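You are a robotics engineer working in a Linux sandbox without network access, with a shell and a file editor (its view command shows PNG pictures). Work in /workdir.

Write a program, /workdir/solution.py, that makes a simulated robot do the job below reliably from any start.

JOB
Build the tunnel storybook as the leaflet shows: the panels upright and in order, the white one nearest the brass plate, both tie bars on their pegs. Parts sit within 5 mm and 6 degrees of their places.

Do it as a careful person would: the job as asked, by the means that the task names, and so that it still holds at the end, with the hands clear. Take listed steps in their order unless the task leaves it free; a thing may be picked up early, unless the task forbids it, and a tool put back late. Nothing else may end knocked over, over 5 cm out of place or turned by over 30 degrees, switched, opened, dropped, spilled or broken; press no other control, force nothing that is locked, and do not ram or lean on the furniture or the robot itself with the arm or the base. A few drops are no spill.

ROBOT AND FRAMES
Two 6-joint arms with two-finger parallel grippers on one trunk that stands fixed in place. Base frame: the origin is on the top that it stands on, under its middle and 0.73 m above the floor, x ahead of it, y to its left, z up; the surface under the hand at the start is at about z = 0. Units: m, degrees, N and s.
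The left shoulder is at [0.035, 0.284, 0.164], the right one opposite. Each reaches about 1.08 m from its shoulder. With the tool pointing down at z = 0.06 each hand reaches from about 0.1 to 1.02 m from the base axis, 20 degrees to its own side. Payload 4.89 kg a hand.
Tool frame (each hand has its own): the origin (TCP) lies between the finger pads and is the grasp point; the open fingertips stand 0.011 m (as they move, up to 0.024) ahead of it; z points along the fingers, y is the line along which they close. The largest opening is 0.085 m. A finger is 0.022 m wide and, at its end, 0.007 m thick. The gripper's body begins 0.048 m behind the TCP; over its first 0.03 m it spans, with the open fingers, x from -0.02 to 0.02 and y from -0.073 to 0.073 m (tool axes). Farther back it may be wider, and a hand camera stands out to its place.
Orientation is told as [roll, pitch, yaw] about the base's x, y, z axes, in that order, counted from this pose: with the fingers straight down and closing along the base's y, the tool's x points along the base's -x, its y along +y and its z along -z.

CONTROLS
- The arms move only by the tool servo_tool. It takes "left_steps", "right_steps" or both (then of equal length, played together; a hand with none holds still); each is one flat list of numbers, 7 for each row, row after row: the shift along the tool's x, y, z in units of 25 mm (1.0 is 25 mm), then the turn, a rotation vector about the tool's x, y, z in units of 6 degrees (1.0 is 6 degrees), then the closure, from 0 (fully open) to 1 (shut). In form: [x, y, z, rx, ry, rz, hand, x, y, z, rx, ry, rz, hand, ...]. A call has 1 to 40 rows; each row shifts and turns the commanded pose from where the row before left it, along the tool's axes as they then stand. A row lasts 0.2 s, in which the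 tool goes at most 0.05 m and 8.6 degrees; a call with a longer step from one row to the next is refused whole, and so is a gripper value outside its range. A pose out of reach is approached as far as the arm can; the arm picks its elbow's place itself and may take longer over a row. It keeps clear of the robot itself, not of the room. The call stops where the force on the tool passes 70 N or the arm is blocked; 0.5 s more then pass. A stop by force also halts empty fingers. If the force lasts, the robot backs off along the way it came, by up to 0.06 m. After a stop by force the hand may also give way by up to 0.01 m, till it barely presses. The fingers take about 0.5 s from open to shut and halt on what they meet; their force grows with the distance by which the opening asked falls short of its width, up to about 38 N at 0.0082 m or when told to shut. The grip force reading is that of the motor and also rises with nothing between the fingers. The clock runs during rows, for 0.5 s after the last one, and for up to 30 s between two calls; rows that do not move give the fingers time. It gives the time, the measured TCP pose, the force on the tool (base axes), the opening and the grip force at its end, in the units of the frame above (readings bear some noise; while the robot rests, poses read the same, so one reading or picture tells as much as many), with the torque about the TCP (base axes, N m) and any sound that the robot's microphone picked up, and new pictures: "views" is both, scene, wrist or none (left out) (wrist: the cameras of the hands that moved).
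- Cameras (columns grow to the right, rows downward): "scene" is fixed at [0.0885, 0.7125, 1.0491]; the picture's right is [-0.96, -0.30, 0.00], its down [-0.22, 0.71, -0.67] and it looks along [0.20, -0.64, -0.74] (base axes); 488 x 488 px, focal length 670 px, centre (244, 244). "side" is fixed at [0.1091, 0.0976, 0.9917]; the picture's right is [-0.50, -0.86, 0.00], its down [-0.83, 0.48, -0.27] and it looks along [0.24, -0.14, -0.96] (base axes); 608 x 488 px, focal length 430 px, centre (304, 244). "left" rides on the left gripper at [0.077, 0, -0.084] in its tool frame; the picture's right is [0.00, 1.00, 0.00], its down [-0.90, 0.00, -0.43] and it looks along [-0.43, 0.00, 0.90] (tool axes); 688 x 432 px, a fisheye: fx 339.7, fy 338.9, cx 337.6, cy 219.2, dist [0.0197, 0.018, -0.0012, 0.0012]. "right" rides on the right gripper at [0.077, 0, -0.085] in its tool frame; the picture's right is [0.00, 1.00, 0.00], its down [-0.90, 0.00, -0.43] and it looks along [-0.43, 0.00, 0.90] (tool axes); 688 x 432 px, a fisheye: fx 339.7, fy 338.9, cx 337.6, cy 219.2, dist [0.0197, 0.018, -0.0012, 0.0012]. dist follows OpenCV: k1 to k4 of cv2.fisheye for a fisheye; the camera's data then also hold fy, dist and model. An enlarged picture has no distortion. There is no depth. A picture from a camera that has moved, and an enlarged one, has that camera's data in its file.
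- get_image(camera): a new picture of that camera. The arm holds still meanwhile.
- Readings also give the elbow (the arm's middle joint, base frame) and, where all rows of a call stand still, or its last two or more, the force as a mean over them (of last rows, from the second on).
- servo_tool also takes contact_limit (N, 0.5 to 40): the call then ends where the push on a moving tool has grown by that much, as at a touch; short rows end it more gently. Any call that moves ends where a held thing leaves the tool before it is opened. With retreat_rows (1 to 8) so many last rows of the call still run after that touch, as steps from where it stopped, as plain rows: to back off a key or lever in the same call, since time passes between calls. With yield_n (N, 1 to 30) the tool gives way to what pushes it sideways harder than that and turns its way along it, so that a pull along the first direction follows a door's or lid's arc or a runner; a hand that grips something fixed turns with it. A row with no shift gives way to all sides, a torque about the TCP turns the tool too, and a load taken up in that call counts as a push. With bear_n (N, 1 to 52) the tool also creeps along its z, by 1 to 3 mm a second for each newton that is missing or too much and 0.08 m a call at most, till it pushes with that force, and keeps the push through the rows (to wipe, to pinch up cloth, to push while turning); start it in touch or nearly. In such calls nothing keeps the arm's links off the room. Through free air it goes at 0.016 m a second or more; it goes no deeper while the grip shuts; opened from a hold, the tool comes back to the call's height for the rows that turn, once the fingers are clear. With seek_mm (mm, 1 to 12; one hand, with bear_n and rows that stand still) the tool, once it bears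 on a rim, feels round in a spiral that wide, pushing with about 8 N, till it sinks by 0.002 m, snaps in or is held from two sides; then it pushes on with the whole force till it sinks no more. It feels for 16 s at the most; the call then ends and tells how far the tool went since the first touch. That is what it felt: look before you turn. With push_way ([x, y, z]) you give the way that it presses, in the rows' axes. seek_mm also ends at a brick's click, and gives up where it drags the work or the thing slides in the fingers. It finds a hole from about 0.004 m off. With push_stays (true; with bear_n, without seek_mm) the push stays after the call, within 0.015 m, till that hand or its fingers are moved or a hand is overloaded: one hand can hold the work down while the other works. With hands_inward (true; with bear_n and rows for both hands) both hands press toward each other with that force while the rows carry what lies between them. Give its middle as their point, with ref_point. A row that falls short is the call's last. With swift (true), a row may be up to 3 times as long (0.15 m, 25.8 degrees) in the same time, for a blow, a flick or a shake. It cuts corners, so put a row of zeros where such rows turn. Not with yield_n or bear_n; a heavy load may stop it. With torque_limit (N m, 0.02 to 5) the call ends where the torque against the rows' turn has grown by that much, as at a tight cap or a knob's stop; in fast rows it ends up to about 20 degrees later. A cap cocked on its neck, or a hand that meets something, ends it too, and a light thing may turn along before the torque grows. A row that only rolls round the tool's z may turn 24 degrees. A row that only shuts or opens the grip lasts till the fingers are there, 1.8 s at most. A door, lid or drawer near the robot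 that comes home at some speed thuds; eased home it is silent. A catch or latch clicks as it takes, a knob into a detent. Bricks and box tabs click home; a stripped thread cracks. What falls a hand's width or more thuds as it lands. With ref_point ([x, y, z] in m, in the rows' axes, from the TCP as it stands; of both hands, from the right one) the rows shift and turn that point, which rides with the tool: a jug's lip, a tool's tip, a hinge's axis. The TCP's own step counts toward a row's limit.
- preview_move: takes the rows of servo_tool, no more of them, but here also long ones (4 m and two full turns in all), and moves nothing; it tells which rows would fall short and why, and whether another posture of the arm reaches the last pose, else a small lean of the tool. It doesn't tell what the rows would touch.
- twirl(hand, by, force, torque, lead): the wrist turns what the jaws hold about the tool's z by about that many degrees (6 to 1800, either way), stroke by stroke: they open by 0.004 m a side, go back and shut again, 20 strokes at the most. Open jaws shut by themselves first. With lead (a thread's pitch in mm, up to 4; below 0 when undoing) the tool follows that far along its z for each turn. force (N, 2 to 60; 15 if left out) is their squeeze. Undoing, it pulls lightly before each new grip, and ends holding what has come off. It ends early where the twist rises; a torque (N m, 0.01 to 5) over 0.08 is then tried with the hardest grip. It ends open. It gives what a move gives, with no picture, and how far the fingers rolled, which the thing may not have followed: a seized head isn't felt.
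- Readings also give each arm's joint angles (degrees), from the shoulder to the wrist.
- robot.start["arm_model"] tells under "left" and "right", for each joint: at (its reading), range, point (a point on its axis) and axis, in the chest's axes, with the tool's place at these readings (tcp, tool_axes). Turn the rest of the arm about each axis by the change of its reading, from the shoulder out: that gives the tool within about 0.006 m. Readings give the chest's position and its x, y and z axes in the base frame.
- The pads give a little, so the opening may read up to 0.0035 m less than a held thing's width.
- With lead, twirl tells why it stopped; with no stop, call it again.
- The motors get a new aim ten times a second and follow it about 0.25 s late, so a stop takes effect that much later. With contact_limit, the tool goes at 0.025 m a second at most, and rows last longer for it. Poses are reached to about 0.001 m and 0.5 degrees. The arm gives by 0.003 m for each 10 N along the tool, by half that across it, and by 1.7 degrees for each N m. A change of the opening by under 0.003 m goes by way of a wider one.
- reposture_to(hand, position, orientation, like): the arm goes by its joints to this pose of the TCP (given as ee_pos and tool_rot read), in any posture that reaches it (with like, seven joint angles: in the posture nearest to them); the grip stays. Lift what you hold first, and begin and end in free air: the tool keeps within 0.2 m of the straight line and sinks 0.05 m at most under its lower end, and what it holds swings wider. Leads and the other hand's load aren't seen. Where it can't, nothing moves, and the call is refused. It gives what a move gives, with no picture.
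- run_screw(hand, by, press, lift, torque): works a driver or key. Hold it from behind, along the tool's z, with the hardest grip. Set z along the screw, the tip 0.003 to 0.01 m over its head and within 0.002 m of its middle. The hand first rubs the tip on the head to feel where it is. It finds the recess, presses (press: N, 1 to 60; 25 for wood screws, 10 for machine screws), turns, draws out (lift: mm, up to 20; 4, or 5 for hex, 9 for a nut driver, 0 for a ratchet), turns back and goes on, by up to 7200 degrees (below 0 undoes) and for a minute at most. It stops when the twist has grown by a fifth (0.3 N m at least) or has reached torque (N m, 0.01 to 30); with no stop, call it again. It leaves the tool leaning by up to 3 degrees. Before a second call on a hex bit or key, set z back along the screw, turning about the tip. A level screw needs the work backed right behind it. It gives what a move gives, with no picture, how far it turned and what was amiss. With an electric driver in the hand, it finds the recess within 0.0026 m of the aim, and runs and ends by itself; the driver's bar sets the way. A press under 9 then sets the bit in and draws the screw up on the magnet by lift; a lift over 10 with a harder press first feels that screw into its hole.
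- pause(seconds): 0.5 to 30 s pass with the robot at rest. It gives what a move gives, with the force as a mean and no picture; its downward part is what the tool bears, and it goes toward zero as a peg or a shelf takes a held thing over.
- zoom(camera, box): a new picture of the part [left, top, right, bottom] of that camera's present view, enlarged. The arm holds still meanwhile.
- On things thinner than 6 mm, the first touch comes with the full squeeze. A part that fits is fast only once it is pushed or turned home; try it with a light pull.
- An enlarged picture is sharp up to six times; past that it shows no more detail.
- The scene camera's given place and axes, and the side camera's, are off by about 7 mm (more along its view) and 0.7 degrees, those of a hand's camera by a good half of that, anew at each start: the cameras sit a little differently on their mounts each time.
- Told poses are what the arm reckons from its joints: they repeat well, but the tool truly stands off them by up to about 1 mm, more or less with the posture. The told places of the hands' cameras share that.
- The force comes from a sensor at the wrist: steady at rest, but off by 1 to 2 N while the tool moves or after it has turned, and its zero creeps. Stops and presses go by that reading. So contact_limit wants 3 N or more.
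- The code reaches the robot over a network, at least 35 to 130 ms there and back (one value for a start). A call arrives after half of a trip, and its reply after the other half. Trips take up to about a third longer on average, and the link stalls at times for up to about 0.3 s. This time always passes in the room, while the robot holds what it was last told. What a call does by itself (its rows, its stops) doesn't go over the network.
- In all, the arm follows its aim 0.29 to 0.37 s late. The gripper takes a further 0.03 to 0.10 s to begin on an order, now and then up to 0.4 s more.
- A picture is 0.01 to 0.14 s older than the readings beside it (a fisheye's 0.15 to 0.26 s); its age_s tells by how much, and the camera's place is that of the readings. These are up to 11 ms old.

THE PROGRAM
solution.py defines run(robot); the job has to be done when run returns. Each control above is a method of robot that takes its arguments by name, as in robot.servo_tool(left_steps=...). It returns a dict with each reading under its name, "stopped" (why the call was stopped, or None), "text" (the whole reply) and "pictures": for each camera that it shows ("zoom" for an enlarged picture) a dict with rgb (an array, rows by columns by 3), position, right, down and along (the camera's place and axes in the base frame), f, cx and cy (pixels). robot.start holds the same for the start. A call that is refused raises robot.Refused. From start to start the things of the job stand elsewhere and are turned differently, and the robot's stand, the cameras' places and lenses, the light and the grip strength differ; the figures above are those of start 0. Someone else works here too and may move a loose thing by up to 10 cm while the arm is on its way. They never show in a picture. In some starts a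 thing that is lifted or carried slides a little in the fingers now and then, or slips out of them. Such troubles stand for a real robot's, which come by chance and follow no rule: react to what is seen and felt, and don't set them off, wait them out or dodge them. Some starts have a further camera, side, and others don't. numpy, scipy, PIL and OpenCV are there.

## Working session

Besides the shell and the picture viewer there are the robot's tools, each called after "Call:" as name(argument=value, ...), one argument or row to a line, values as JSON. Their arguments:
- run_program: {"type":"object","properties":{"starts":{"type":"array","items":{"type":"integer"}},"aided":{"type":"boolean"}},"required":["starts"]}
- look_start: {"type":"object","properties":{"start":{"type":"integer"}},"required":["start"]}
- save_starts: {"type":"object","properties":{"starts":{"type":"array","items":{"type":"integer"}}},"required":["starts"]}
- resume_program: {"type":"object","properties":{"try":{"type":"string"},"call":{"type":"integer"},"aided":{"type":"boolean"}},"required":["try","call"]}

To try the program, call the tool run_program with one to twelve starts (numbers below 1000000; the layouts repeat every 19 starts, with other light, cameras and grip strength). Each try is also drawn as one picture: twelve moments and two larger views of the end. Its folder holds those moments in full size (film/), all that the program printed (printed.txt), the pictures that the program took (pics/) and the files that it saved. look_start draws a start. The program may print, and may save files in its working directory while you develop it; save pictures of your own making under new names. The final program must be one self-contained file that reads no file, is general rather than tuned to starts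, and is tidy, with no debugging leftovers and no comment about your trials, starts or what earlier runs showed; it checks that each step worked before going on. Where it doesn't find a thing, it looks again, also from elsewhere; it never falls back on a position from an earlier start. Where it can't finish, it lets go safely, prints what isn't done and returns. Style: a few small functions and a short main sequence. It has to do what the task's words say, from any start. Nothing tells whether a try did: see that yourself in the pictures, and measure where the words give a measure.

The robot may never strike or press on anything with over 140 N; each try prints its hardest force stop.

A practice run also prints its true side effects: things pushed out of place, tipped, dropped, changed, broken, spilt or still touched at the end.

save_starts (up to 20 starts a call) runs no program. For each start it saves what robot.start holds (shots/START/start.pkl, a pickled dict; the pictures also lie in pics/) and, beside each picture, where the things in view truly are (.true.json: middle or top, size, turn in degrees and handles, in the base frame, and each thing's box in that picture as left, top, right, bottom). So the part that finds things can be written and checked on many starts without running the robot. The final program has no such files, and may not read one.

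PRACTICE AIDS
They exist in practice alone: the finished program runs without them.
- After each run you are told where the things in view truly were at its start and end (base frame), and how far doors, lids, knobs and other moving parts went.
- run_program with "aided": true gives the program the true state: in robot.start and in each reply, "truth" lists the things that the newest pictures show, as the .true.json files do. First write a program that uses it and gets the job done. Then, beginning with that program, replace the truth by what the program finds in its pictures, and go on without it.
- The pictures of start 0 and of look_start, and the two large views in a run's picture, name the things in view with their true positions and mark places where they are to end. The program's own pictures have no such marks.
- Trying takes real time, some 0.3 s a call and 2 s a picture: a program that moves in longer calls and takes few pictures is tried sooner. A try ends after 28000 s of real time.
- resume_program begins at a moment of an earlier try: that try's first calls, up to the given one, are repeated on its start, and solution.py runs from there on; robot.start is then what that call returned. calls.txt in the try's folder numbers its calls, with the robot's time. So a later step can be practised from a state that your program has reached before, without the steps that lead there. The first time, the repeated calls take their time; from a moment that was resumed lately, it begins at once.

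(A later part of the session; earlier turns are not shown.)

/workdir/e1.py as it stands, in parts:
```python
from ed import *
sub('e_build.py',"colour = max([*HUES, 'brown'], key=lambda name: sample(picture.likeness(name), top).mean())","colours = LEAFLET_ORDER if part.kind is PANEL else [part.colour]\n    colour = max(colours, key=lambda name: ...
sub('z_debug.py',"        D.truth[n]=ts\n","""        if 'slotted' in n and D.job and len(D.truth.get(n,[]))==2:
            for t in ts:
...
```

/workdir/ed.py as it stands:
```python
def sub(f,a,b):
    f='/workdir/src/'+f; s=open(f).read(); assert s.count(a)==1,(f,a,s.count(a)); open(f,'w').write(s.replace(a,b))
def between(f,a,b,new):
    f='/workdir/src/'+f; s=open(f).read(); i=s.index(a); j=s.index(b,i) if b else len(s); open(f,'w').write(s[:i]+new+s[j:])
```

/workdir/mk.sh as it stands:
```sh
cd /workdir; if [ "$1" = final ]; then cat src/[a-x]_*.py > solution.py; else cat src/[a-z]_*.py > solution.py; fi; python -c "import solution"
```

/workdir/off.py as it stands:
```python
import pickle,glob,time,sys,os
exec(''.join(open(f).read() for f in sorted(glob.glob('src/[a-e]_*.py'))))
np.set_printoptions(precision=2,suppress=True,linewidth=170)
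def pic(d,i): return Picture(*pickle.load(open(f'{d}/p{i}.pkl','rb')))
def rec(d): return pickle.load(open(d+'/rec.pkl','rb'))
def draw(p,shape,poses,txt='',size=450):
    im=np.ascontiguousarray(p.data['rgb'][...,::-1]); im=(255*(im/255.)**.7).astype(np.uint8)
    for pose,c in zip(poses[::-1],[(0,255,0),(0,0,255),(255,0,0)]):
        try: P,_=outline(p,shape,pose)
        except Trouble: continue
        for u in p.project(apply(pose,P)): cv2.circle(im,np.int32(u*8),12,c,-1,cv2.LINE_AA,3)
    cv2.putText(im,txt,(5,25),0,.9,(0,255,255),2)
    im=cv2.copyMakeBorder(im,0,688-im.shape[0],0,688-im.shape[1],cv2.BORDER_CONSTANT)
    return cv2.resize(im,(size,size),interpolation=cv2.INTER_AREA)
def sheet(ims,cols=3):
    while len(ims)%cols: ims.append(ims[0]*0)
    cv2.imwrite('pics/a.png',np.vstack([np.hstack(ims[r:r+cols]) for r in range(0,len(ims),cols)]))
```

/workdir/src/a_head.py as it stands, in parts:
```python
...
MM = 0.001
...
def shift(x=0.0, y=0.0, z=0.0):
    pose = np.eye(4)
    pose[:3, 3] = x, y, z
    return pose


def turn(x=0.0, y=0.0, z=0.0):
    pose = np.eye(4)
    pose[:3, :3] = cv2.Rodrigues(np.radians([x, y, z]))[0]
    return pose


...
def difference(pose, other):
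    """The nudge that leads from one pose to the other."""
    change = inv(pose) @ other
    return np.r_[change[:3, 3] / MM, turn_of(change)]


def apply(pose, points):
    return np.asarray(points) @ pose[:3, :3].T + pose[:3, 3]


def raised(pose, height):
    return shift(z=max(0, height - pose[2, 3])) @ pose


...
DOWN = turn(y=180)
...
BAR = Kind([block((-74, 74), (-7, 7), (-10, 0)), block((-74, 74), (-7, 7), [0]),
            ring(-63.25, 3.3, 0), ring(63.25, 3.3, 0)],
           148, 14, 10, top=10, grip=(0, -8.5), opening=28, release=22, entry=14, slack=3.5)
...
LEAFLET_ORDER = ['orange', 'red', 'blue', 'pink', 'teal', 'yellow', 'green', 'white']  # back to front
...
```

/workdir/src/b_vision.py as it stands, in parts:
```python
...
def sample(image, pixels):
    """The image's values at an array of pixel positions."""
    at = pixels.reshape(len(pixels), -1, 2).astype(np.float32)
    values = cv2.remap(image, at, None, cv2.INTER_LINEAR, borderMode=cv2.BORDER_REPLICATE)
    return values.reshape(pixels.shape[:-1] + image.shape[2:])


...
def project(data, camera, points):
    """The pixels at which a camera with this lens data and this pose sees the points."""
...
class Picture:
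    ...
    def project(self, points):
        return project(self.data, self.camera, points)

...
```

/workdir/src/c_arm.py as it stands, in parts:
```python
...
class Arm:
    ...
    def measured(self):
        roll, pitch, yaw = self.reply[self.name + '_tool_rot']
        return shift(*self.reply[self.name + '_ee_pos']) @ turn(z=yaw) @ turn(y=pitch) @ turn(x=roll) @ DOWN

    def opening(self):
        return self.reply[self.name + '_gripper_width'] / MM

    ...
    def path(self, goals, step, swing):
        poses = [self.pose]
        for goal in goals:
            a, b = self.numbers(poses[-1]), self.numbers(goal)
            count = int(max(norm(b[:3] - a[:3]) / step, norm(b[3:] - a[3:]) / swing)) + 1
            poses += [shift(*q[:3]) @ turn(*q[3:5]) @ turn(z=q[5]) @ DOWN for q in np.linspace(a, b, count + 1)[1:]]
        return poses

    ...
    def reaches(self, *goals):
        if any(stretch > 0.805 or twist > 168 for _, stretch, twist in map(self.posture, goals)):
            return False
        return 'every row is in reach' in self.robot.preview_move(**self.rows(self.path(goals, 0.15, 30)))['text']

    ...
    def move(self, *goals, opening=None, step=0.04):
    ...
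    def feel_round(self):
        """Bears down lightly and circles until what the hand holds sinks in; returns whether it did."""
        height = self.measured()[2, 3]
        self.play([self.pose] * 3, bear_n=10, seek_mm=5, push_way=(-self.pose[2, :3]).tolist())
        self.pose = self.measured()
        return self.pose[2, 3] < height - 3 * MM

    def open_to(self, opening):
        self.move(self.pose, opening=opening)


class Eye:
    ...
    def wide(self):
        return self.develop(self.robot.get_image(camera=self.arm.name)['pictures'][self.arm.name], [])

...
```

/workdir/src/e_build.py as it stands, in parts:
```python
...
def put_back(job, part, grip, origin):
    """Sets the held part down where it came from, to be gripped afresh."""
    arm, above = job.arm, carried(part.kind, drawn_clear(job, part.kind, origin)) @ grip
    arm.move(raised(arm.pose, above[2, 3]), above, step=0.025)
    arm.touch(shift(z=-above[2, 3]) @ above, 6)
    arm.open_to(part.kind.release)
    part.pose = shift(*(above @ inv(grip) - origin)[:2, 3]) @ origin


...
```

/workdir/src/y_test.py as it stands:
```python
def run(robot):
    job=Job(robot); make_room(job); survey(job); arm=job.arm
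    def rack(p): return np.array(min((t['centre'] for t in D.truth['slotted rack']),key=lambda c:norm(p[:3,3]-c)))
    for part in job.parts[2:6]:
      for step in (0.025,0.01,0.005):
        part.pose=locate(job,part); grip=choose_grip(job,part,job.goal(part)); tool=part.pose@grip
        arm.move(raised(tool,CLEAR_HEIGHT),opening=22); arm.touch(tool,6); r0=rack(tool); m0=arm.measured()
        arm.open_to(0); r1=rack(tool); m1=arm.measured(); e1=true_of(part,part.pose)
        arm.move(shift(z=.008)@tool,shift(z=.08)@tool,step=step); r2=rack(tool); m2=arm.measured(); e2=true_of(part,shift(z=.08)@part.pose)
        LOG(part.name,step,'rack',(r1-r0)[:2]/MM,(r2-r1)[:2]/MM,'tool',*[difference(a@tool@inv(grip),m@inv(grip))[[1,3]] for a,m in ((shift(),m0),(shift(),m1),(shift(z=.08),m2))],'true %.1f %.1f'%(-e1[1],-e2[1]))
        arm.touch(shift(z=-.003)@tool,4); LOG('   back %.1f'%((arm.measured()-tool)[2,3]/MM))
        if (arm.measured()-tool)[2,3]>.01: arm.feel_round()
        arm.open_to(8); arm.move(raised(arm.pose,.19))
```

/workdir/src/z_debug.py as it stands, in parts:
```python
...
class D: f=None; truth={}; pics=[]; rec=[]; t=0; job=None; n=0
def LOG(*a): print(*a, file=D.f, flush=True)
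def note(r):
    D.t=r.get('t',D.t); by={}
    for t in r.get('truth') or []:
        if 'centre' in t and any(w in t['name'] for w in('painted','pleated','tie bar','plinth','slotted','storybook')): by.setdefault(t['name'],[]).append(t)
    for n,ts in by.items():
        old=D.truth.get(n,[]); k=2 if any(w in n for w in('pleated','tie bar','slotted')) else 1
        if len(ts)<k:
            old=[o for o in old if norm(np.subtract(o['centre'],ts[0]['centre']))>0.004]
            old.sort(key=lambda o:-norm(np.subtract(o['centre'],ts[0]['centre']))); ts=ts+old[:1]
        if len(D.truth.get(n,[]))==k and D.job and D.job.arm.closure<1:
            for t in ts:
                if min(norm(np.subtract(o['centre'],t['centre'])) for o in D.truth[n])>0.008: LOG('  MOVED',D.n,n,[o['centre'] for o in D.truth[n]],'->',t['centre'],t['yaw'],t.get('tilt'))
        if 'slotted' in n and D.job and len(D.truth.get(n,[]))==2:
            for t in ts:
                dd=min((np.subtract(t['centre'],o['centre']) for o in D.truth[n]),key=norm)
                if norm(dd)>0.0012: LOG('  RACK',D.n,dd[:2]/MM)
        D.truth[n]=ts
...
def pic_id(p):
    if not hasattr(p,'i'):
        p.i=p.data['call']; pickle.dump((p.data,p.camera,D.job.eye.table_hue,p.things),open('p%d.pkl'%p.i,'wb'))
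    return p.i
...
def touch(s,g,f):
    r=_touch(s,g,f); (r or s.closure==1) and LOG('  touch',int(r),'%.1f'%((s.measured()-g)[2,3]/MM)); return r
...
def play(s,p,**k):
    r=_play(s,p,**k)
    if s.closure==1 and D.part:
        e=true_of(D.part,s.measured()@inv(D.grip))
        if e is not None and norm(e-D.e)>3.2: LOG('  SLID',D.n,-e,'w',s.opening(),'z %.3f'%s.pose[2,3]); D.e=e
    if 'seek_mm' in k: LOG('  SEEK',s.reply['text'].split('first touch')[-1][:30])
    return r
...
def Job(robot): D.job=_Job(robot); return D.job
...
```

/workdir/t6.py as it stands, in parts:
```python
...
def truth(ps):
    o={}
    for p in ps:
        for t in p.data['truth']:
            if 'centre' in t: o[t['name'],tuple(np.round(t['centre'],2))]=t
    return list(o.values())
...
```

Call:
run_program(
  starts=[1],
  aided=true,
)

```text
start 1: the program crashed; ended at 294 s after 142 calls; force stops 0; side effects: none; picture: runs/019_start1/film.png
truly, at the start (base frame, m): black pleated side middle [0.501, 0.162, 0.069], turned -175.0 degrees; black pleated side middle [0.457, -0.307, 0.069], turned -176.0 degrees; white painted panel middle [0.362, -0.314, 0.051], turned -86.0 degrees; green painted panel middle [0.317, 0.146, 0.051], turned -85.0 degrees; yellow painted panel middle [0.272, -0.321, 0.051], turned -86.0 degrees; teal painted panel middle [0.452, 0.158, 0.051], turned -85.0 degrees; pink painted panel middle [0.407, -0.311, 0.051], turned -86.0 degrees; blue painted panel middle [0.362, 0.15, 0.051], turned -85.0 degrees; red painted panel middle [0.317, -0.317, 0.051], turned -86.0 degrees; orange painted panel middle [0.407, 0.154, 0.051], turned -85.0 degrees; dark tie bar middle [0.18, -0.067, 0.005], turned 81.0 degrees; dark tie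 bar middle [0.528, -0.055, 0.005], turned -93.0 degrees; storybook leaflet middle [0.671, -0.031, 0.133], turned -89.0 degrees; brown front cover middle [0.54, 0.442, 0.014], turned -90.0 degrees; orange page flap middle [0.455, 0.42, 0.012], turned to -0.0 degrees (shut 180.0, open 0.0); dark wooden plinth middle [0.39, -0.062, 0.019], turned -90.0 degrees
truly, at the end (base frame, m): black pleated side middle [0.512, 0.162, 0.069], turned -176.0 degrees; black pleated side middle [0.462, -0.307, 0.069], turned -176.0 degrees; white painted panel middle [0.368, -0.314, 0.051], turned -86.0 degrees; green painted panel middle [0.328, 0.148, 0.051], turned -86.0 degrees; yellow painted panel middle [0.279, -0.32, 0.051], turned -86.0 degrees; teal painted panel middle [0.464, 0.158, 0.051], turned -86.0 degrees; pink painted panel middle [0.413, -0.31, 0.051], turned -86.0 degrees; blue painted panel middle [0.371, 0.155, 0.051], turned -86.0 degrees; red painted panel middle [0.321, -0.317, 0.051], turned -86.0 degrees; orange painted panel middle [0.417, 0.157, 0.051], turned -86.0 degrees; dark tie bar middle [0.18, -0.067, 0.005], turned 81.0 degrees; dark tie bar middle [0.528, -0.055, 0.005], turned -93.0 degrees; slotted rack middle [0.376, -0.313, 0.01], turned -86.0 degrees; dark wooden plinth middle [0.39, -0.062, 0.019], turned -90.0 degrees; storybook leaflet middle [0.671, -0.031, 0.133], turned -89.0 degrees
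truly, parts that move: orange page flap turns from 180 (shut) to 0 (open) degrees: -0 at the start, -0 to -0 on the way, -0 at the end; purple page flap turns from 180 (shut) to 0 (open) degrees: -0 at the start, -0 to -0 on the way, -0 at the end
Traceback (most recent call last):
  File "solution.py", line 942, in run
    try: _run(Spy(robot))
         ~~~~^^^^^^^^^^^^
  File "solution.py", line 842, in run
    part.pose=locate(job,part); grip=choose_grip(job,part,job.goal(part)); tool=part.pose@grip
                                     ~~~~~~~~~~~^^^^^^^^^^^^^^^^^^^^^^^^^
  File "solution.py", line 895, in g
    try: r=f(*a,**k)
           ~^^^^^^^^
  File "solution.py", line 665, in choose_grip
    raise Trouble(f'the hand cannot get at the {part.name}')
<run_path>.Trouble: the hand cannot get at the pink panel
```

```bash
cd /workdir && grep -E " rack | back [0-9-]|rror" runs/019_start1/o.txt | sed 's/  */ /g' | paste - - | cut -c1-200
```

```text
orange panel 0.025 rack [1. 0.] [1. 0.] tool [-0.4 0.1] [-0.1 0.3] [0.1 0.1] true 0.3 0.2	 back 15.4
orange panel 0.01 rack [2. 0.] [1. 0.] tool [-0.6 -0.1] [0. 0.1] [ 0.3 -0.1] true 0.3 0.3	 back 15.0
orange panel 0.005 rack [0. 0.] [2. 0.] tool [ 0.1 -0.1] [0.4 0.2] [-0.7 0. ] true 0.4 -0.6	 back 15.1
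red panel 0.025 rack [1. 0.] [1. 0.] tool [-0.8 0.2] [-0.2 0.4] [-0.3 -0.1] true 0.9 -0.2	 back 15.7
red panel 0.01 rack [1. 0.] [1. 0.] tool [ 0.2 -0.1] [0.5 0.1] [-0.6 0.2] true 0.7 -0.3	 back 0.4
red panel 0.005 rack [1. 0.] [1. 0.] tool [-0.7 0.1] [-0.4 0.4] [-0.7 0.1] true 0.4 0.4	 back 0.7
blue panel 0.025 rack [1. 0.] [1. 0.] tool [-0.7 0.1] [-0.4 0.3] [-0. -0.2] true -0.2 -0.3	 back 15.4
blue panel 0.01 rack [1. 0.] [2. 0.] tool [-0.5 0.2] [0.1 0.1] [-0. -0.1] true 1.0 -0.1	 back 15.6
blue panel 0.005 rack [1. 0.] [0. 0.] tool [-0.1 -0.1] [0.2 0.2] [-0.3 0. ] true 0.6 -0.5	 back 0.1
```

```bash
cd /workdir && cp y_keep.txt src/y_test.py && python - <<'E'
from off import *
d='runs/017_start16'; R=rec(d)[0]; ims={}
X,Z=np.meshgrid(np.arange(-65,65,.4),np.arange(4,-96,-.4))
for a,b in zip(R,R[1:]):
    if a[0]=='rough' and b[0]=='fine' and a[5][0][0]==18 and a[4] in LEAFLET_ORDER and a[4] not in ims:
        p=pic(d,a[1]); im=sample(p.data['rgb'],p.project(apply(b[-1][0],np.dstack([X,X*0+1.15,Z])*MM)))[...,::-1]
        im=np.ascontiguousarray((255*(im/255.)**.6).astype(np.uint8))
        for x in range(-60,61,10): cv2.line(im,(int((x+65)/.4),120),(int((x+65)/.4),130),(0,0,0))
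        for z in range(0,-93,-10): cv2.line(im,(158,int((4-z)/.4)),(167,int((4-z)/.4)),(0,0,0))
        ims[a[4]]=im
sheet(list(ims.values()),4)
E
```

```text
(no output)
```

View /workdir/pics/a.png

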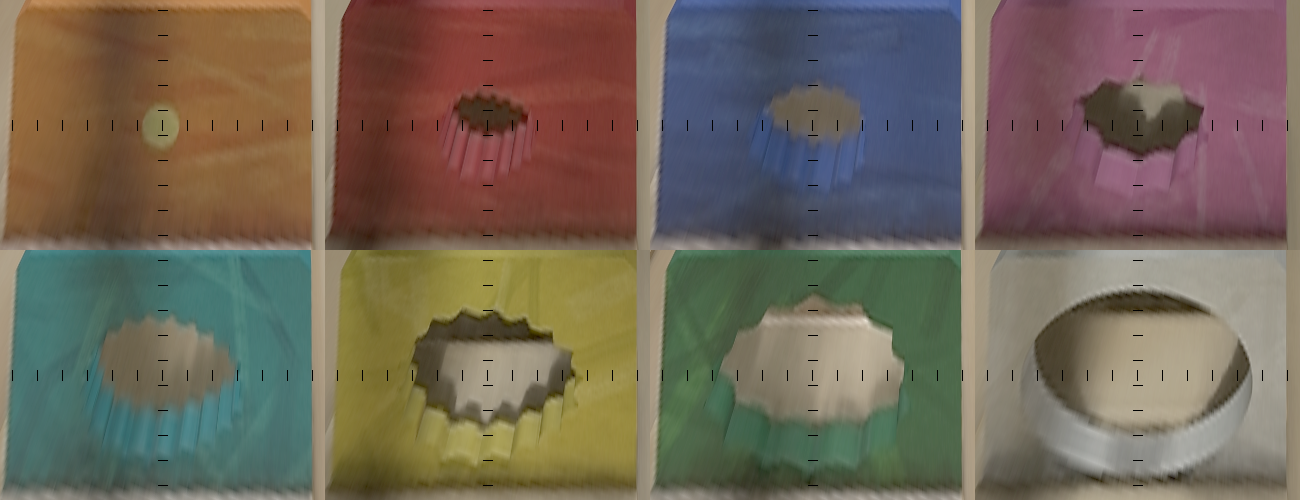

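```bash
cd /workdir && cat > src/y_test.py <<'E'
def run(robot):
    robot.start['arm_model']={'left':{'point':[[0.06,0.42,0]]},'right':{'point':[[0.06,-0.42,0]]}}
    robot.start['pictures']=robot.get_image(camera='left')['pictures']
    job=Job(robot); arm=job.arm
    def tr(): t=D.truth['teal painted panel'][0]; return t['centre'],t['yaw'],t['tilt']
    LOG(D.truth['teal painted panel'])
    for beta in (0,25):
        c,yaw,_=tr(); P=shift(*c)@turn(z=yaw+90)
        tool=P@shift(0,.042,-.001+.011*np.sin(np.radians(beta))-.003)@turn(y=beta)@shift(z=.0215)@turn(z=180)@DOWN
        tool=tool if arm.reaches(tool) else tool@turn(z=180)
        arm.move(raised(tool,.2),opening=50); arm.move(tool@shift(z=-.03)); r=arm.touch(tool,4); LOG(r,difference(tool,arm.measured()))
        arm.open_to(0); LOG(arm.opening(),tr()); LOG(pic_id(job.eye.wide()))
        low=arm.pose; arm.move(shift(z=.1)@low,step=.015); LOG(arm.opening(),tr()); LOG(pic_id(job.eye.wide()))
        arm.touch(low,4); arm.open_to(50); arm.move(raised(arm.pose,.2))
E
sh mk.sh
```

```text
(no output)
```

Call:
resume_program(
  try="017_start18",
  call=160,
  aided=true,
)

```text
start 18: the program crashed; ended at 300 s after 8 calls; force stops 0; side effects: none; picture: runs/020_start18/film.png
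truly, at the start (base frame, m): black pleated side middle [0.401, 0.079, 0.069], turned -178.0 degrees; black pleated side middle [0.473, -0.36, 0.069], turned 171.0 degrees; white painted panel middle [0.379, -0.345, 0.051], turned -99.0 degrees; green painted panel middle [0.216, 0.074, 0.051], turned -88.0 degrees; yellow painted panel middle [0.29, -0.331, 0.051], turned -99.0 degrees; teal painted panel middle [0.351, 0.078, 0.051], turned -88.0 degrees; pink painted panel middle [0.424, -0.352, 0.051], turned -99.0 degrees; blue painted panel middle [0.261, 0.075, 0.051], turned -88.0 degrees; red painted panel middle [0.335, -0.338, 0.051], turned -99.0 degrees; orange painted panel middle [0.306, 0.076, 0.051], turned -88.0 degrees; dark tie bar middle [0.114, -0.102, 0.005], turned 61.0 degrees; dark tie bar middle [0.516, -0.12, 0.005], turned -89.0 degrees; slotted rack middle [0.387, -0.346, 0.01], turned -99.0 degrees; storybook leaflet middle [0.657, -0.034, 0.133], turned -86.0 degrees; dark wooden plinth middle [0.39, -0.112, 0.019], turned -90.0 degrees; slotted rack middle [0.314, 0.076, 0.01], turned -88.0 degrees
truly, at the end (base frame, m): black pleated side middle [0.391, -0.054, 0.076], turned -90.0 degrees; black pleated side middle [0.391, -0.171, 0.076], turned 90.0 degrees; white painted panel middle [0.381, -0.345, 0.051], turned -99.0 degrees; green painted panel middle [0.221, 0.075, 0.051], turned -88.0 degrees; yellow painted panel middle [0.292, -0.331, 0.051], turned -99.0 degrees; teal painted panel middle [0.309, 0.072, 0.021], turned -87.0 degrees; pink painted panel middle [0.4, -0.112, 0.078], turned -90.0 degrees; blue painted panel middle [0.417, -0.112, 0.078], turned -90.0 degrees; red painted panel middle [0.434, -0.113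, 0.078], turned -90.0 degrees; orange painted panel middle [0.45, -0.113, 0.078], turned -90.0 degrees; dark tie bar middle [0.114, -0.102, 0.005], turned 61.0 degrees; dark tie bar middle [0.128, 0.067, 0.005], turned -90.0 degrees; slotted rack middle [0.319, 0.076, 0.01], turned -88.0 degrees; dark wooden plinth middle [0.39, -0.112, 0.019], turned -90.0 degrees; purple page flap middle [0.315, 0.37, 0.012], turned to -0.0 degrees (shut 180.0, open 0.0); purple fold-up page middle [0.26, 0.392, 0.012], turned -90.0 degrees
truly, parts that move: orange page flap turns from 180 (shut) to 0 (open) degrees: -0 at the start, -0 to -0 on the way, -0 at the end; purple page flap turns from 180 (shut) to 0 (open) degrees: -0 at the start, -0 to -0 on the way, -0 at the end
Traceback (most recent call last):
  File "solution.py", line 943, in run
    try: _run(Spy(robot))
         ~~~~^^^^^^^^^^^^
  File "solution.py", line 849, in run
    low=arm.pose; arm.move(shift(z=.1)@low,step=.015); LOG(arm.opening(),tr()); LOG(pic_id(job.eye.wide()))
                  ~~~~~~~~^^^^^^^^^^^^^^^^^^^^^^^^^^^
  File "solution.py", line 420, in move
    raise Trouble(self.reply['stopped'])
<run_path>.Trouble: stopped in row 3 (left hand): the held thing left the tool; the commanded pose is now the measured one
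```

```bash
cd /workdir && cut -c1-260 runs/020*/o.txt | tail -22
```

```text
[{'name': 'teal painted panel', 'centre': [0.307, 0.076, 0.021], 'size': [0.119, 0.002, 0.092], 'yaw': -88.0, 'tilt': 90, 'foot_top_z': [0.02, 0.022]}]
  touch 1 2.1
True [ 0.5  0.1 -2.1 -0.2 -0.   0.1]
0.0 ([0.309, 0.072, 0.021], -87.0, 90)
7
   STOP 8 stopped in row 3 (left hand): the held thing left the tool; the commanded pose is now the measured one
Traceback (most recent call last):
  File "solution.py", line 943, in run
    try: _run(Spy(robot))
         ~~~~^^^^^^^^^^^^
  File "solution.py", line 849, in run
    low=arm.pose; arm.move(shift(z=.1)@low,step=.015); LOG(arm.opening(),tr()); LOG(pic_id(job.eye.wide()))
                  ~~~~~~~~^^^^^^^^^^^^^^^^^^^^^^^^^^^
  File "solution.py", line 420, in move
    raise Trouble(self.reply['stopped'])
<run_path>.Trouble: stopped in row 3 (left hand): the held thing left the tool; the commanded pose is now the measured one

END calls 8 t 300.0 real 15 cpu 0
```

```bash
cd /workdir && ls runs/020_start18/film | head -20 && python - <<'E'
from off import *
a=pic('runs/020_start18',7).data['rgb'][...,::-1]
fs=sorted(glob.glob('runs/020_start18/film/*'))
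b=cv2.imread(fs[-3]); print(b.shape)
b=cv2.resize(b,(int(b.shape[1]*432/b.shape[0]),432))
cv2.imwrite('pics/a.png',np.hstack([a,b]))
E
```

```text
00_0s.png
01_18s.png
02_33s.png
03_84s.png
04_104s.png
05_117s.png
06_141s.png
07_158s.png
08_188s.png
09_224s.png
10_256s.png
11_300s.png
(400, 640, 3)
```

View /workdir/pics/a.png

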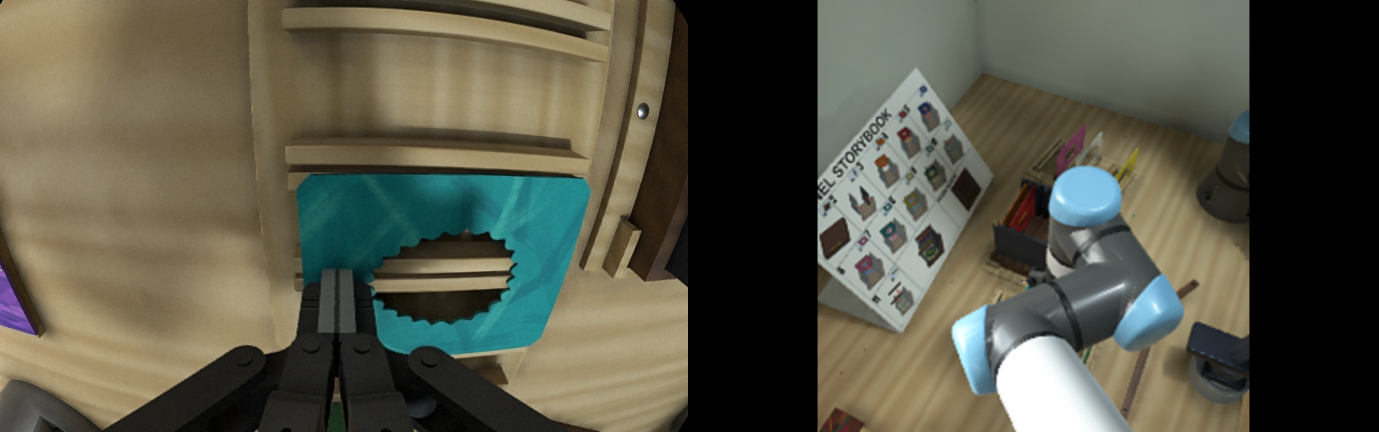

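```bash
cd /workdir && cat > src/y_test.py <<'E'
def resumed(robot):
    robot.start['arm_model']={'left':{'point':[[0.06,0.42,0]]},'right':{'point':[[0.06,-0.42,0]]}}
    robot.start['pictures']=robot.get_image(camera='left')['pictures']
    return Job(robot)
def run(robot):
    job=resumed(robot); arm=job.arm
    def tr(): t=D.truth['teal painted panel'][0]; return t['centre'],t['yaw'],t['tilt']
    def bear(n,k=5): arm.play([arm.pose]*k,bear_n=n); arm.pose=arm.measured(); return '%.1f'%(arm.pose[2,3]/MM),arm.reply['left_contact_force']
    c,yaw,_=tr(); P=shift(*c)@turn(z=yaw+90)
    for x,y,w in ((0,.045,0),(0,0,0),(0,.042,50)):
        tool=P@shift(x,y,.015)@turn(z=180)@DOWN
        arm.move(raised(tool,.07),opening=w); arm.touch(tool,4); LOG(x,y,w,'%.1f'%(arm.measured()[2,3]/MM),bear(4))
        if not w: arm.move(raised(tool,.07))
    arm.closure=1; LOG(bear(4,8),arm.opening(),tr()); LOG(pic_id(job.eye.wide()))
    arm.play(arm.path([shift(z=.06)@arm.pose],.015,5)); LOG(arm.opening(),tr())
E
sh mk.sh
```

```text
(no output)
```

Call:
resume_program(
  try="017_start18",
  call=160,
  aided=true,
)

```text
start 18: the program ran to its end; ended at 313 s after 15 calls; force stops 0; side effects: none; picture: runs/021_start18/film.png
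truly, at the start (base frame, m): black pleated side middle [0.401, 0.079, 0.069], turned -178.0 degrees; black pleated side middle [0.473, -0.36, 0.069], turned 171.0 degrees; white painted panel middle [0.379, -0.345, 0.051], turned -99.0 degrees; green painted panel middle [0.216, 0.074, 0.051], turned -88.0 degrees; yellow painted panel middle [0.29, -0.331, 0.051], turned -99.0 degrees; teal painted panel middle [0.351, 0.078, 0.051], turned -88.0 degrees; pink painted panel middle [0.424, -0.352, 0.051], turned -99.0 degrees; blue painted panel middle [0.261, 0.075, 0.051], turned -88.0 degrees; red painted panel middle [0.335, -0.338, 0.051], turned -99.0 degrees; orange painted panel middle [0.306, 0.076, 0.051], turned -88.0 degrees; dark tie bar middle [0.114, -0.102, 0.005], turned 61.0 degrees; dark tie bar middle [0.516, -0.12, 0.005], turned -89.0 degrees; slotted rack middle [0.387, -0.346, 0.01], turned -99.0 degrees; storybook leaflet middle [0.657, -0.034, 0.133], turned -86.0 degrees; dark wooden plinth middle [0.39, -0.112, 0.019], turned -90.0 degrees; slotted rack middle [0.314, 0.076, 0.01], turned -88.0 degrees
truly, at the end (base frame, m): black pleated side middle [0.391, -0.054, 0.076], turned -90.0 degrees; black pleated side middle [0.391, -0.171, 0.076], turned 90.0 degrees; white painted panel middle [0.381, -0.345, 0.051], turned -99.0 degrees; green painted panel middle [0.222, 0.076, 0.051], turned -89.0 degrees; yellow painted panel middle [0.292, -0.331, 0.051], turned -99.0 degrees; teal painted panel middle [0.309, 0.07, 0.021], turned -87.0 degrees; pink painted panel middle [0.4, -0.112, 0.078], turned -90.0 degrees; blue painted panel middle [0.417, -0.112, 0.078], turned -90.0 degrees; red painted panel middle [0.434, -0.113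, 0.078], turned -90.0 degrees; orange painted panel middle [0.45, -0.113, 0.078], turned -90.0 degrees; dark tie bar middle [0.114, -0.102, 0.005], turned 61.0 degrees; dark tie bar middle [0.128, 0.067, 0.005], turned -90.0 degrees; slotted rack middle [0.32, 0.078, 0.01], turned -89.0 degrees; dark wooden plinth middle [0.39, -0.112, 0.019], turned -90.0 degrees; purple page flap middle [0.315, 0.37, 0.012], turned to -0.0 degrees (shut 180.0, open 0.0); purple fold-up page middle [0.26, 0.392, 0.012], turned -90.0 degrees
truly, parts that move: purple page flap turns from 180 (shut) to 0 (open) degrees: -0 at the start, -0 to -0 on the way, -0 at the end
```

```bash
cd /workdir && cut -c1-260 runs/021*/o.txt | tail -22
```

```text
  touch 1 10.1
0 0.045 0 46.1 ('46.0', [-0.7, -0.1, 3.7])
  touch 1 7.9
0 0 0 43.9 ('43.9', [-1.4, 1.0, 3.2])
  touch 1 4.8
0 0.042 50 40.8 ('40.7', [-1.6, 0.5, 3.4])
('45.9', [0.1, 0.5, 3.3]) 0.0 ([0.309, 0.07, 0.021], -87.0, 90)
14
   STOP 15 stopped in row 3 (left hand): the held thing left the tool; the commanded pose is now the measured one
0.0 ([0.309, 0.07, 0.021], -87.0, 90)
END calls 15 t 312.9 real 32 cpu 0
```

```bash
cd /workdir && python - <<'E'
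from ed import *
between('y_test.py',"    c,yaw,_=tr(); P",None,'''    for beta,off in ((35,0),(0,0),(35,.012)):
        c,yaw,_=tr(); P=shift(*c)@turn(z=yaw+90)
        tool=P@shift(off,.044,-.008)@turn(y=beta)@shift(-.011*(beta>0),0,.0225)@turn(z=180)@DOWN
        arm.move(raised(tool,.1),opening=44); arm.touch(tool,4); LOG('beta',beta,off,bear(2,3))
        for w in np.arange(40,20,-3.2):
            arm.open_to(w); LOG('  ','%.1f %.1f'%(w,arm.opening()),arm.reply['left_grasp_force'],arm.reply['left_contact_force'])
            if arm.opening()>w+.5: break
        low=arm.pose; arm.play(arm.path([shift(z=.03)@low],.01,5)); LOG(arm.opening(),tr(),pic_id(job.eye.wide()))
        arm.touch(low,4); arm.open_to(44); arm.move(raised(arm.pose,.1))
''')
E
sh mk.sh
```

```text
(no output)
```

Call:
resume_program(
  try="017_start18",
  call=160,
  aided=true,
)

```text
start 18: the program ran to its end; ended at 337 s after 29 calls; force stops 0; side effects: none; picture: runs/022_start18/film.png
truly, at the start (base frame, m): black pleated side middle [0.401, 0.079, 0.069], turned -178.0 degrees; black pleated side middle [0.473, -0.36, 0.069], turned 171.0 degrees; white painted panel middle [0.379, -0.345, 0.051], turned -99.0 degrees; green painted panel middle [0.216, 0.074, 0.051], turned -88.0 degrees; yellow painted panel middle [0.29, -0.331, 0.051], turned -99.0 degrees; teal painted panel middle [0.351, 0.078, 0.051], turned -88.0 degrees; pink painted panel middle [0.424, -0.352, 0.051], turned -99.0 degrees; blue painted panel middle [0.261, 0.075, 0.051], turned -88.0 degrees; red painted panel middle [0.335, -0.338, 0.051], turned -99.0 degrees; orange painted panel middle [0.306, 0.076, 0.051], turned -88.0 degrees; dark tie bar middle [0.114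, -0.102, 0.005], turned 61.0 degrees; dark tie bar middle [0.516, -0.12, 0.005], turned -89.0 degrees; slotted rack middle [0.387, -0.346, 0.01], turned -99.0 degrees; storybook leaflet middle [0.657, -0.034, 0.133], turned -86.0 degrees; dark wooden plinth middle [0.39, -0.112, 0.019], turned -90.0 degrees; slotted rack middle [0.314, 0.076, 0.01], turned -88.0 degrees
truly, at the end (base frame, m): black pleated side middle [0.391, -0.054, 0.076], turned -90.0 degrees; black pleated side middle [0.391, -0.171, 0.076], turned 90.0 degrees; white painted panel middle [0.381, -0.345, 0.051], turned -99.0 degrees; green painted panel middle [0.22, 0.077, 0.051], turned -88.0 degrees; yellow painted panel middle [0.292, -0.331, 0.051], turned -99.0 degrees; teal painted panel middle [0.307, 0.08, 0.021], turned -88.0 degrees; pink painted panel middle [0.4, -0.112, 0.078], turned -90.0 degrees; blue painted panel middle [0.417, -0.112, 0.078], turned -90.0 degrees; red painted panel middle [0.434, -0.113, 0.078], turned -90.0 degrees; orange painted panel middle [0.45, -0.113, 0.078], turned -90.0 degrees; dark tie bar middle [0.114, -0.102, 0.005], turned 61.0 degrees; dark tie bar middle [0.128, 0.067, 0.005], turned -90.0 degrees; slotted rack middle [0.318, 0.081, 0.01], turned -88.0 degrees; dark wooden plinth middle [0.39, -0.112, 0.019], turned -90.0 degrees; purple page flap middle [0.315, 0.37, 0.012], turned to -0.0 degrees (shut 180.0, open 0.0); purple fold-up page middle [0.26, 0.392, 0.012], turned -90.0 degrees
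truly, parts that move: purple page flap turns from 180 (shut) to 0 (open) degrees: -0 at the start, -0 to -0 on the way, -0 at the end
```

```bash
cd /workdir && cut -c1-200 runs/022*/o.txt | tail -32
```

```text
  touch 1 6.4
beta 35 0 ('44.2', [0.7, 0.2, 0.5])
   40.0 40.9 1.0 [-0.3, -0.8, 4.5]
40.9 ([0.307, 0.078, 0.021], -88.0, 90) 7
  touch 1 0.1
  touch 1 6.2
beta 0 0 ('41.7', [-0.8, 0.1, 3.5])
   40.0 40.3 1.3 [0.6, -2.6, 4.5]
   36.8 37.5 1.1 [0.4, -2.0, 4.1]
37.199999999999996 ([0.308, 0.08, 0.021], -88.0, 90) 17
  touch 1 0.6
  touch 1 5.4
beta 35 0.012 ('43.0', [1.1, -1.4, 2.8])
   40.0 40.9 1.0 [0.2, -0.8, 4.8]
40.300000000000004 ([0.307, 0.08, 0.021], -88.0, 90) 26
  touch 1 0.7
END calls 29 t 336.6 real 60 cpu 0
```

```bash
cd /workdir && sed -i "s/if arm.opening()>w+.5: break/if arm.reply['left_grasp_force']>4: break/; s/np.arange(40,20,-3.2)/np.arange(37,20,-3.2)/" src/y_test.py && sh mk.sh
```

```text
(no output)
```

Call:
resume_program(
  try="017_start18",
  call=160,
  aided=true,
)

```text
start 18: the program crashed; ended at 302 s after 7 calls; force stops 0; side effects: tb rack is still touched; picture: runs/023_start18/film.png
truly, at the start (base frame, m): black pleated side middle [0.401, 0.079, 0.069], turned -178.0 degrees; black pleated side middle [0.473, -0.36, 0.069], turned 171.0 degrees; white painted panel middle [0.379, -0.345, 0.051], turned -99.0 degrees; green painted panel middle [0.216, 0.074, 0.051], turned -88.0 degrees; yellow painted panel middle [0.29, -0.331, 0.051], turned -99.0 degrees; teal painted panel middle [0.351, 0.078, 0.051], turned -88.0 degrees; pink painted panel middle [0.424, -0.352, 0.051], turned -99.0 degrees; blue painted panel middle [0.261, 0.075, 0.051], turned -88.0 degrees; red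 painted panel middle [0.335, -0.338, 0.051], turned -99.0 degrees; orange painted panel middle [0.306, 0.076, 0.051], turned -88.0 degrees; dark tie bar middle [0.114, -0.102, 0.005], turned 61.0 degrees; dark tie bar middle [0.516, -0.12, 0.005], turned -89.0 degrees; slotted rack middle [0.387, -0.346, 0.01], turned -99.0 degrees; storybook leaflet middle [0.657, -0.034, 0.133], turned -86.0 degrees; dark wooden plinth middle [0.39, -0.112, 0.019], turned -90.0 degrees; slotted rack middle [0.314, 0.076, 0.01], turned -88.0 degrees
truly, at the end (base frame, m): black pleated side middle [0.391, -0.054, 0.076], turned -90.0 degrees; black pleated side middle [0.391, -0.171, 0.076], turned 90.0 degrees; white painted panel middle [0.381, -0.345, 0.051], turned -99.0 degrees; green painted panel middle [0.22, 0.073, 0.051], turned -88.0 degrees; yellow painted panel middle [0.292, -0.331, 0.051], turned -99.0 degrees; teal painted panel middle [0.307, 0.074, 0.021], turned -88.0 degrees; pink painted panel middle [0.4, -0.112, 0.078], turned -90.0 degrees; blue painted panel middle [0.417, -0.112, 0.078], turned -90.0 degrees; red painted panel middle [0.434, -0.113, 0.078], turned -90.0 degrees; orange painted panel middle [0.45, -0.113, 0.078], turned -90.0 degrees; dark tie bar middle [0.114, -0.102, 0.005], turned 61.0 degrees; dark tie bar middle [0.128, 0.067, 0.005], turned -90.0 degrees; slotted rack middle [0.318, 0.077, 0.01], turned -88.0 degrees; dark wooden plinth middle [0.39, -0.112, 0.019], turned -90.0 degrees; purple page flap middle [0.315, 0.37, 0.012], turned to -0.0 degrees (shut 180.0, open 0.0); purple fold-up page middle [0.26, 0.392, 0.012], turned -90.0 degrees
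truly, parts that move: purple page flap turns from 180 (shut) to 0 (open) degrees: -0 at the start, -0 to -0 on the way, -0 at the end
Traceback (most recent call last):
  File "solution.py", line 946, in run
    try: _run(Spy(robot))
         ~~~~^^^^^^^^^^^^
  File "solution.py", line 850, in run
    arm.open_to(w); LOG('  ','%.1f %.1f'%(w,arm.opening()),arm.reply['left_grasp_force'],arm.reply['left_contact_force'])
    ~~~~~~~~~~~^^^
  File "solution.py", line 436, in open_to
    self.move(self.pose, opening=opening)
    ~~~~~~~~~^^^^^^^^^^^^^^^^^^^^^^^^^^^^
  File "solution.py", line 420, in move
    raise Trouble(self.reply['stopped'])
<run_path>.Trouble: stopped in row 3 (left hand): the held thing left the tool; the commanded pose is now the measured one
```

```bash
cd /workdir && cut -c1-120 runs/023*/o.txt | grep -v touch | tail -32
```

```text
beta 35 0 ('44.2', [0.7, 0.2, 0.5])
   37.0 36.7 0.9 [-0.5, 0.2, 6.3]
   33.8 34.4 1.4 [2.0, -1.6, 6.1]
   STOP 7 stopped in row 3 (left hand): the held thing left the tool; the commanded pose is now the measured one
Traceback (most recent call last):
  File "solution.py", line 946, in run
    try: _run(Spy(robot))
         ~~~~^^^^^^^^^^^^
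  File "solution.py", line 850, in run
    arm.open_to(w); LOG('  ','%.1f %.1f'%(w,arm.opening()),arm.reply['left_grasp_force'],arm.reply['left_contact_force']
    ~~~~~~~~~~~^^^
  File "solution.py", line 436, in open_to
    self.move(self.pose, opening=opening)
    ~~~~~~~~~^^^^^^^^^^^^^^^^^^^^^^^^^^^^
  File "solution.py", line 420, in move
    raise Trouble(self.reply['stopped'])
<run_path>.Trouble: stopped in row 3 (left hand): the held thing left the tool; the commanded pose is now the measured o

END calls 7 t 302.4 real 18 cpu 0
```

```bash
cd /workdir && cp src/y_test.py y_resume.txt && cp y_keep.txt src/y_test.py && python - <<'E'
from ed import *
sub('e_build.py',"""above, 6)
    arm.open_to(part.kind.release)""","""above, 6)
    if part.kind is not BAR:
        arm.feel_round()
    arm.open_to(part.kind.release)""")
sub('z_debug.py',"if norm(dd)>0.0012:","if norm(dd)>0.004:")
E
sh mk.sh
```

```text
(no output)
```

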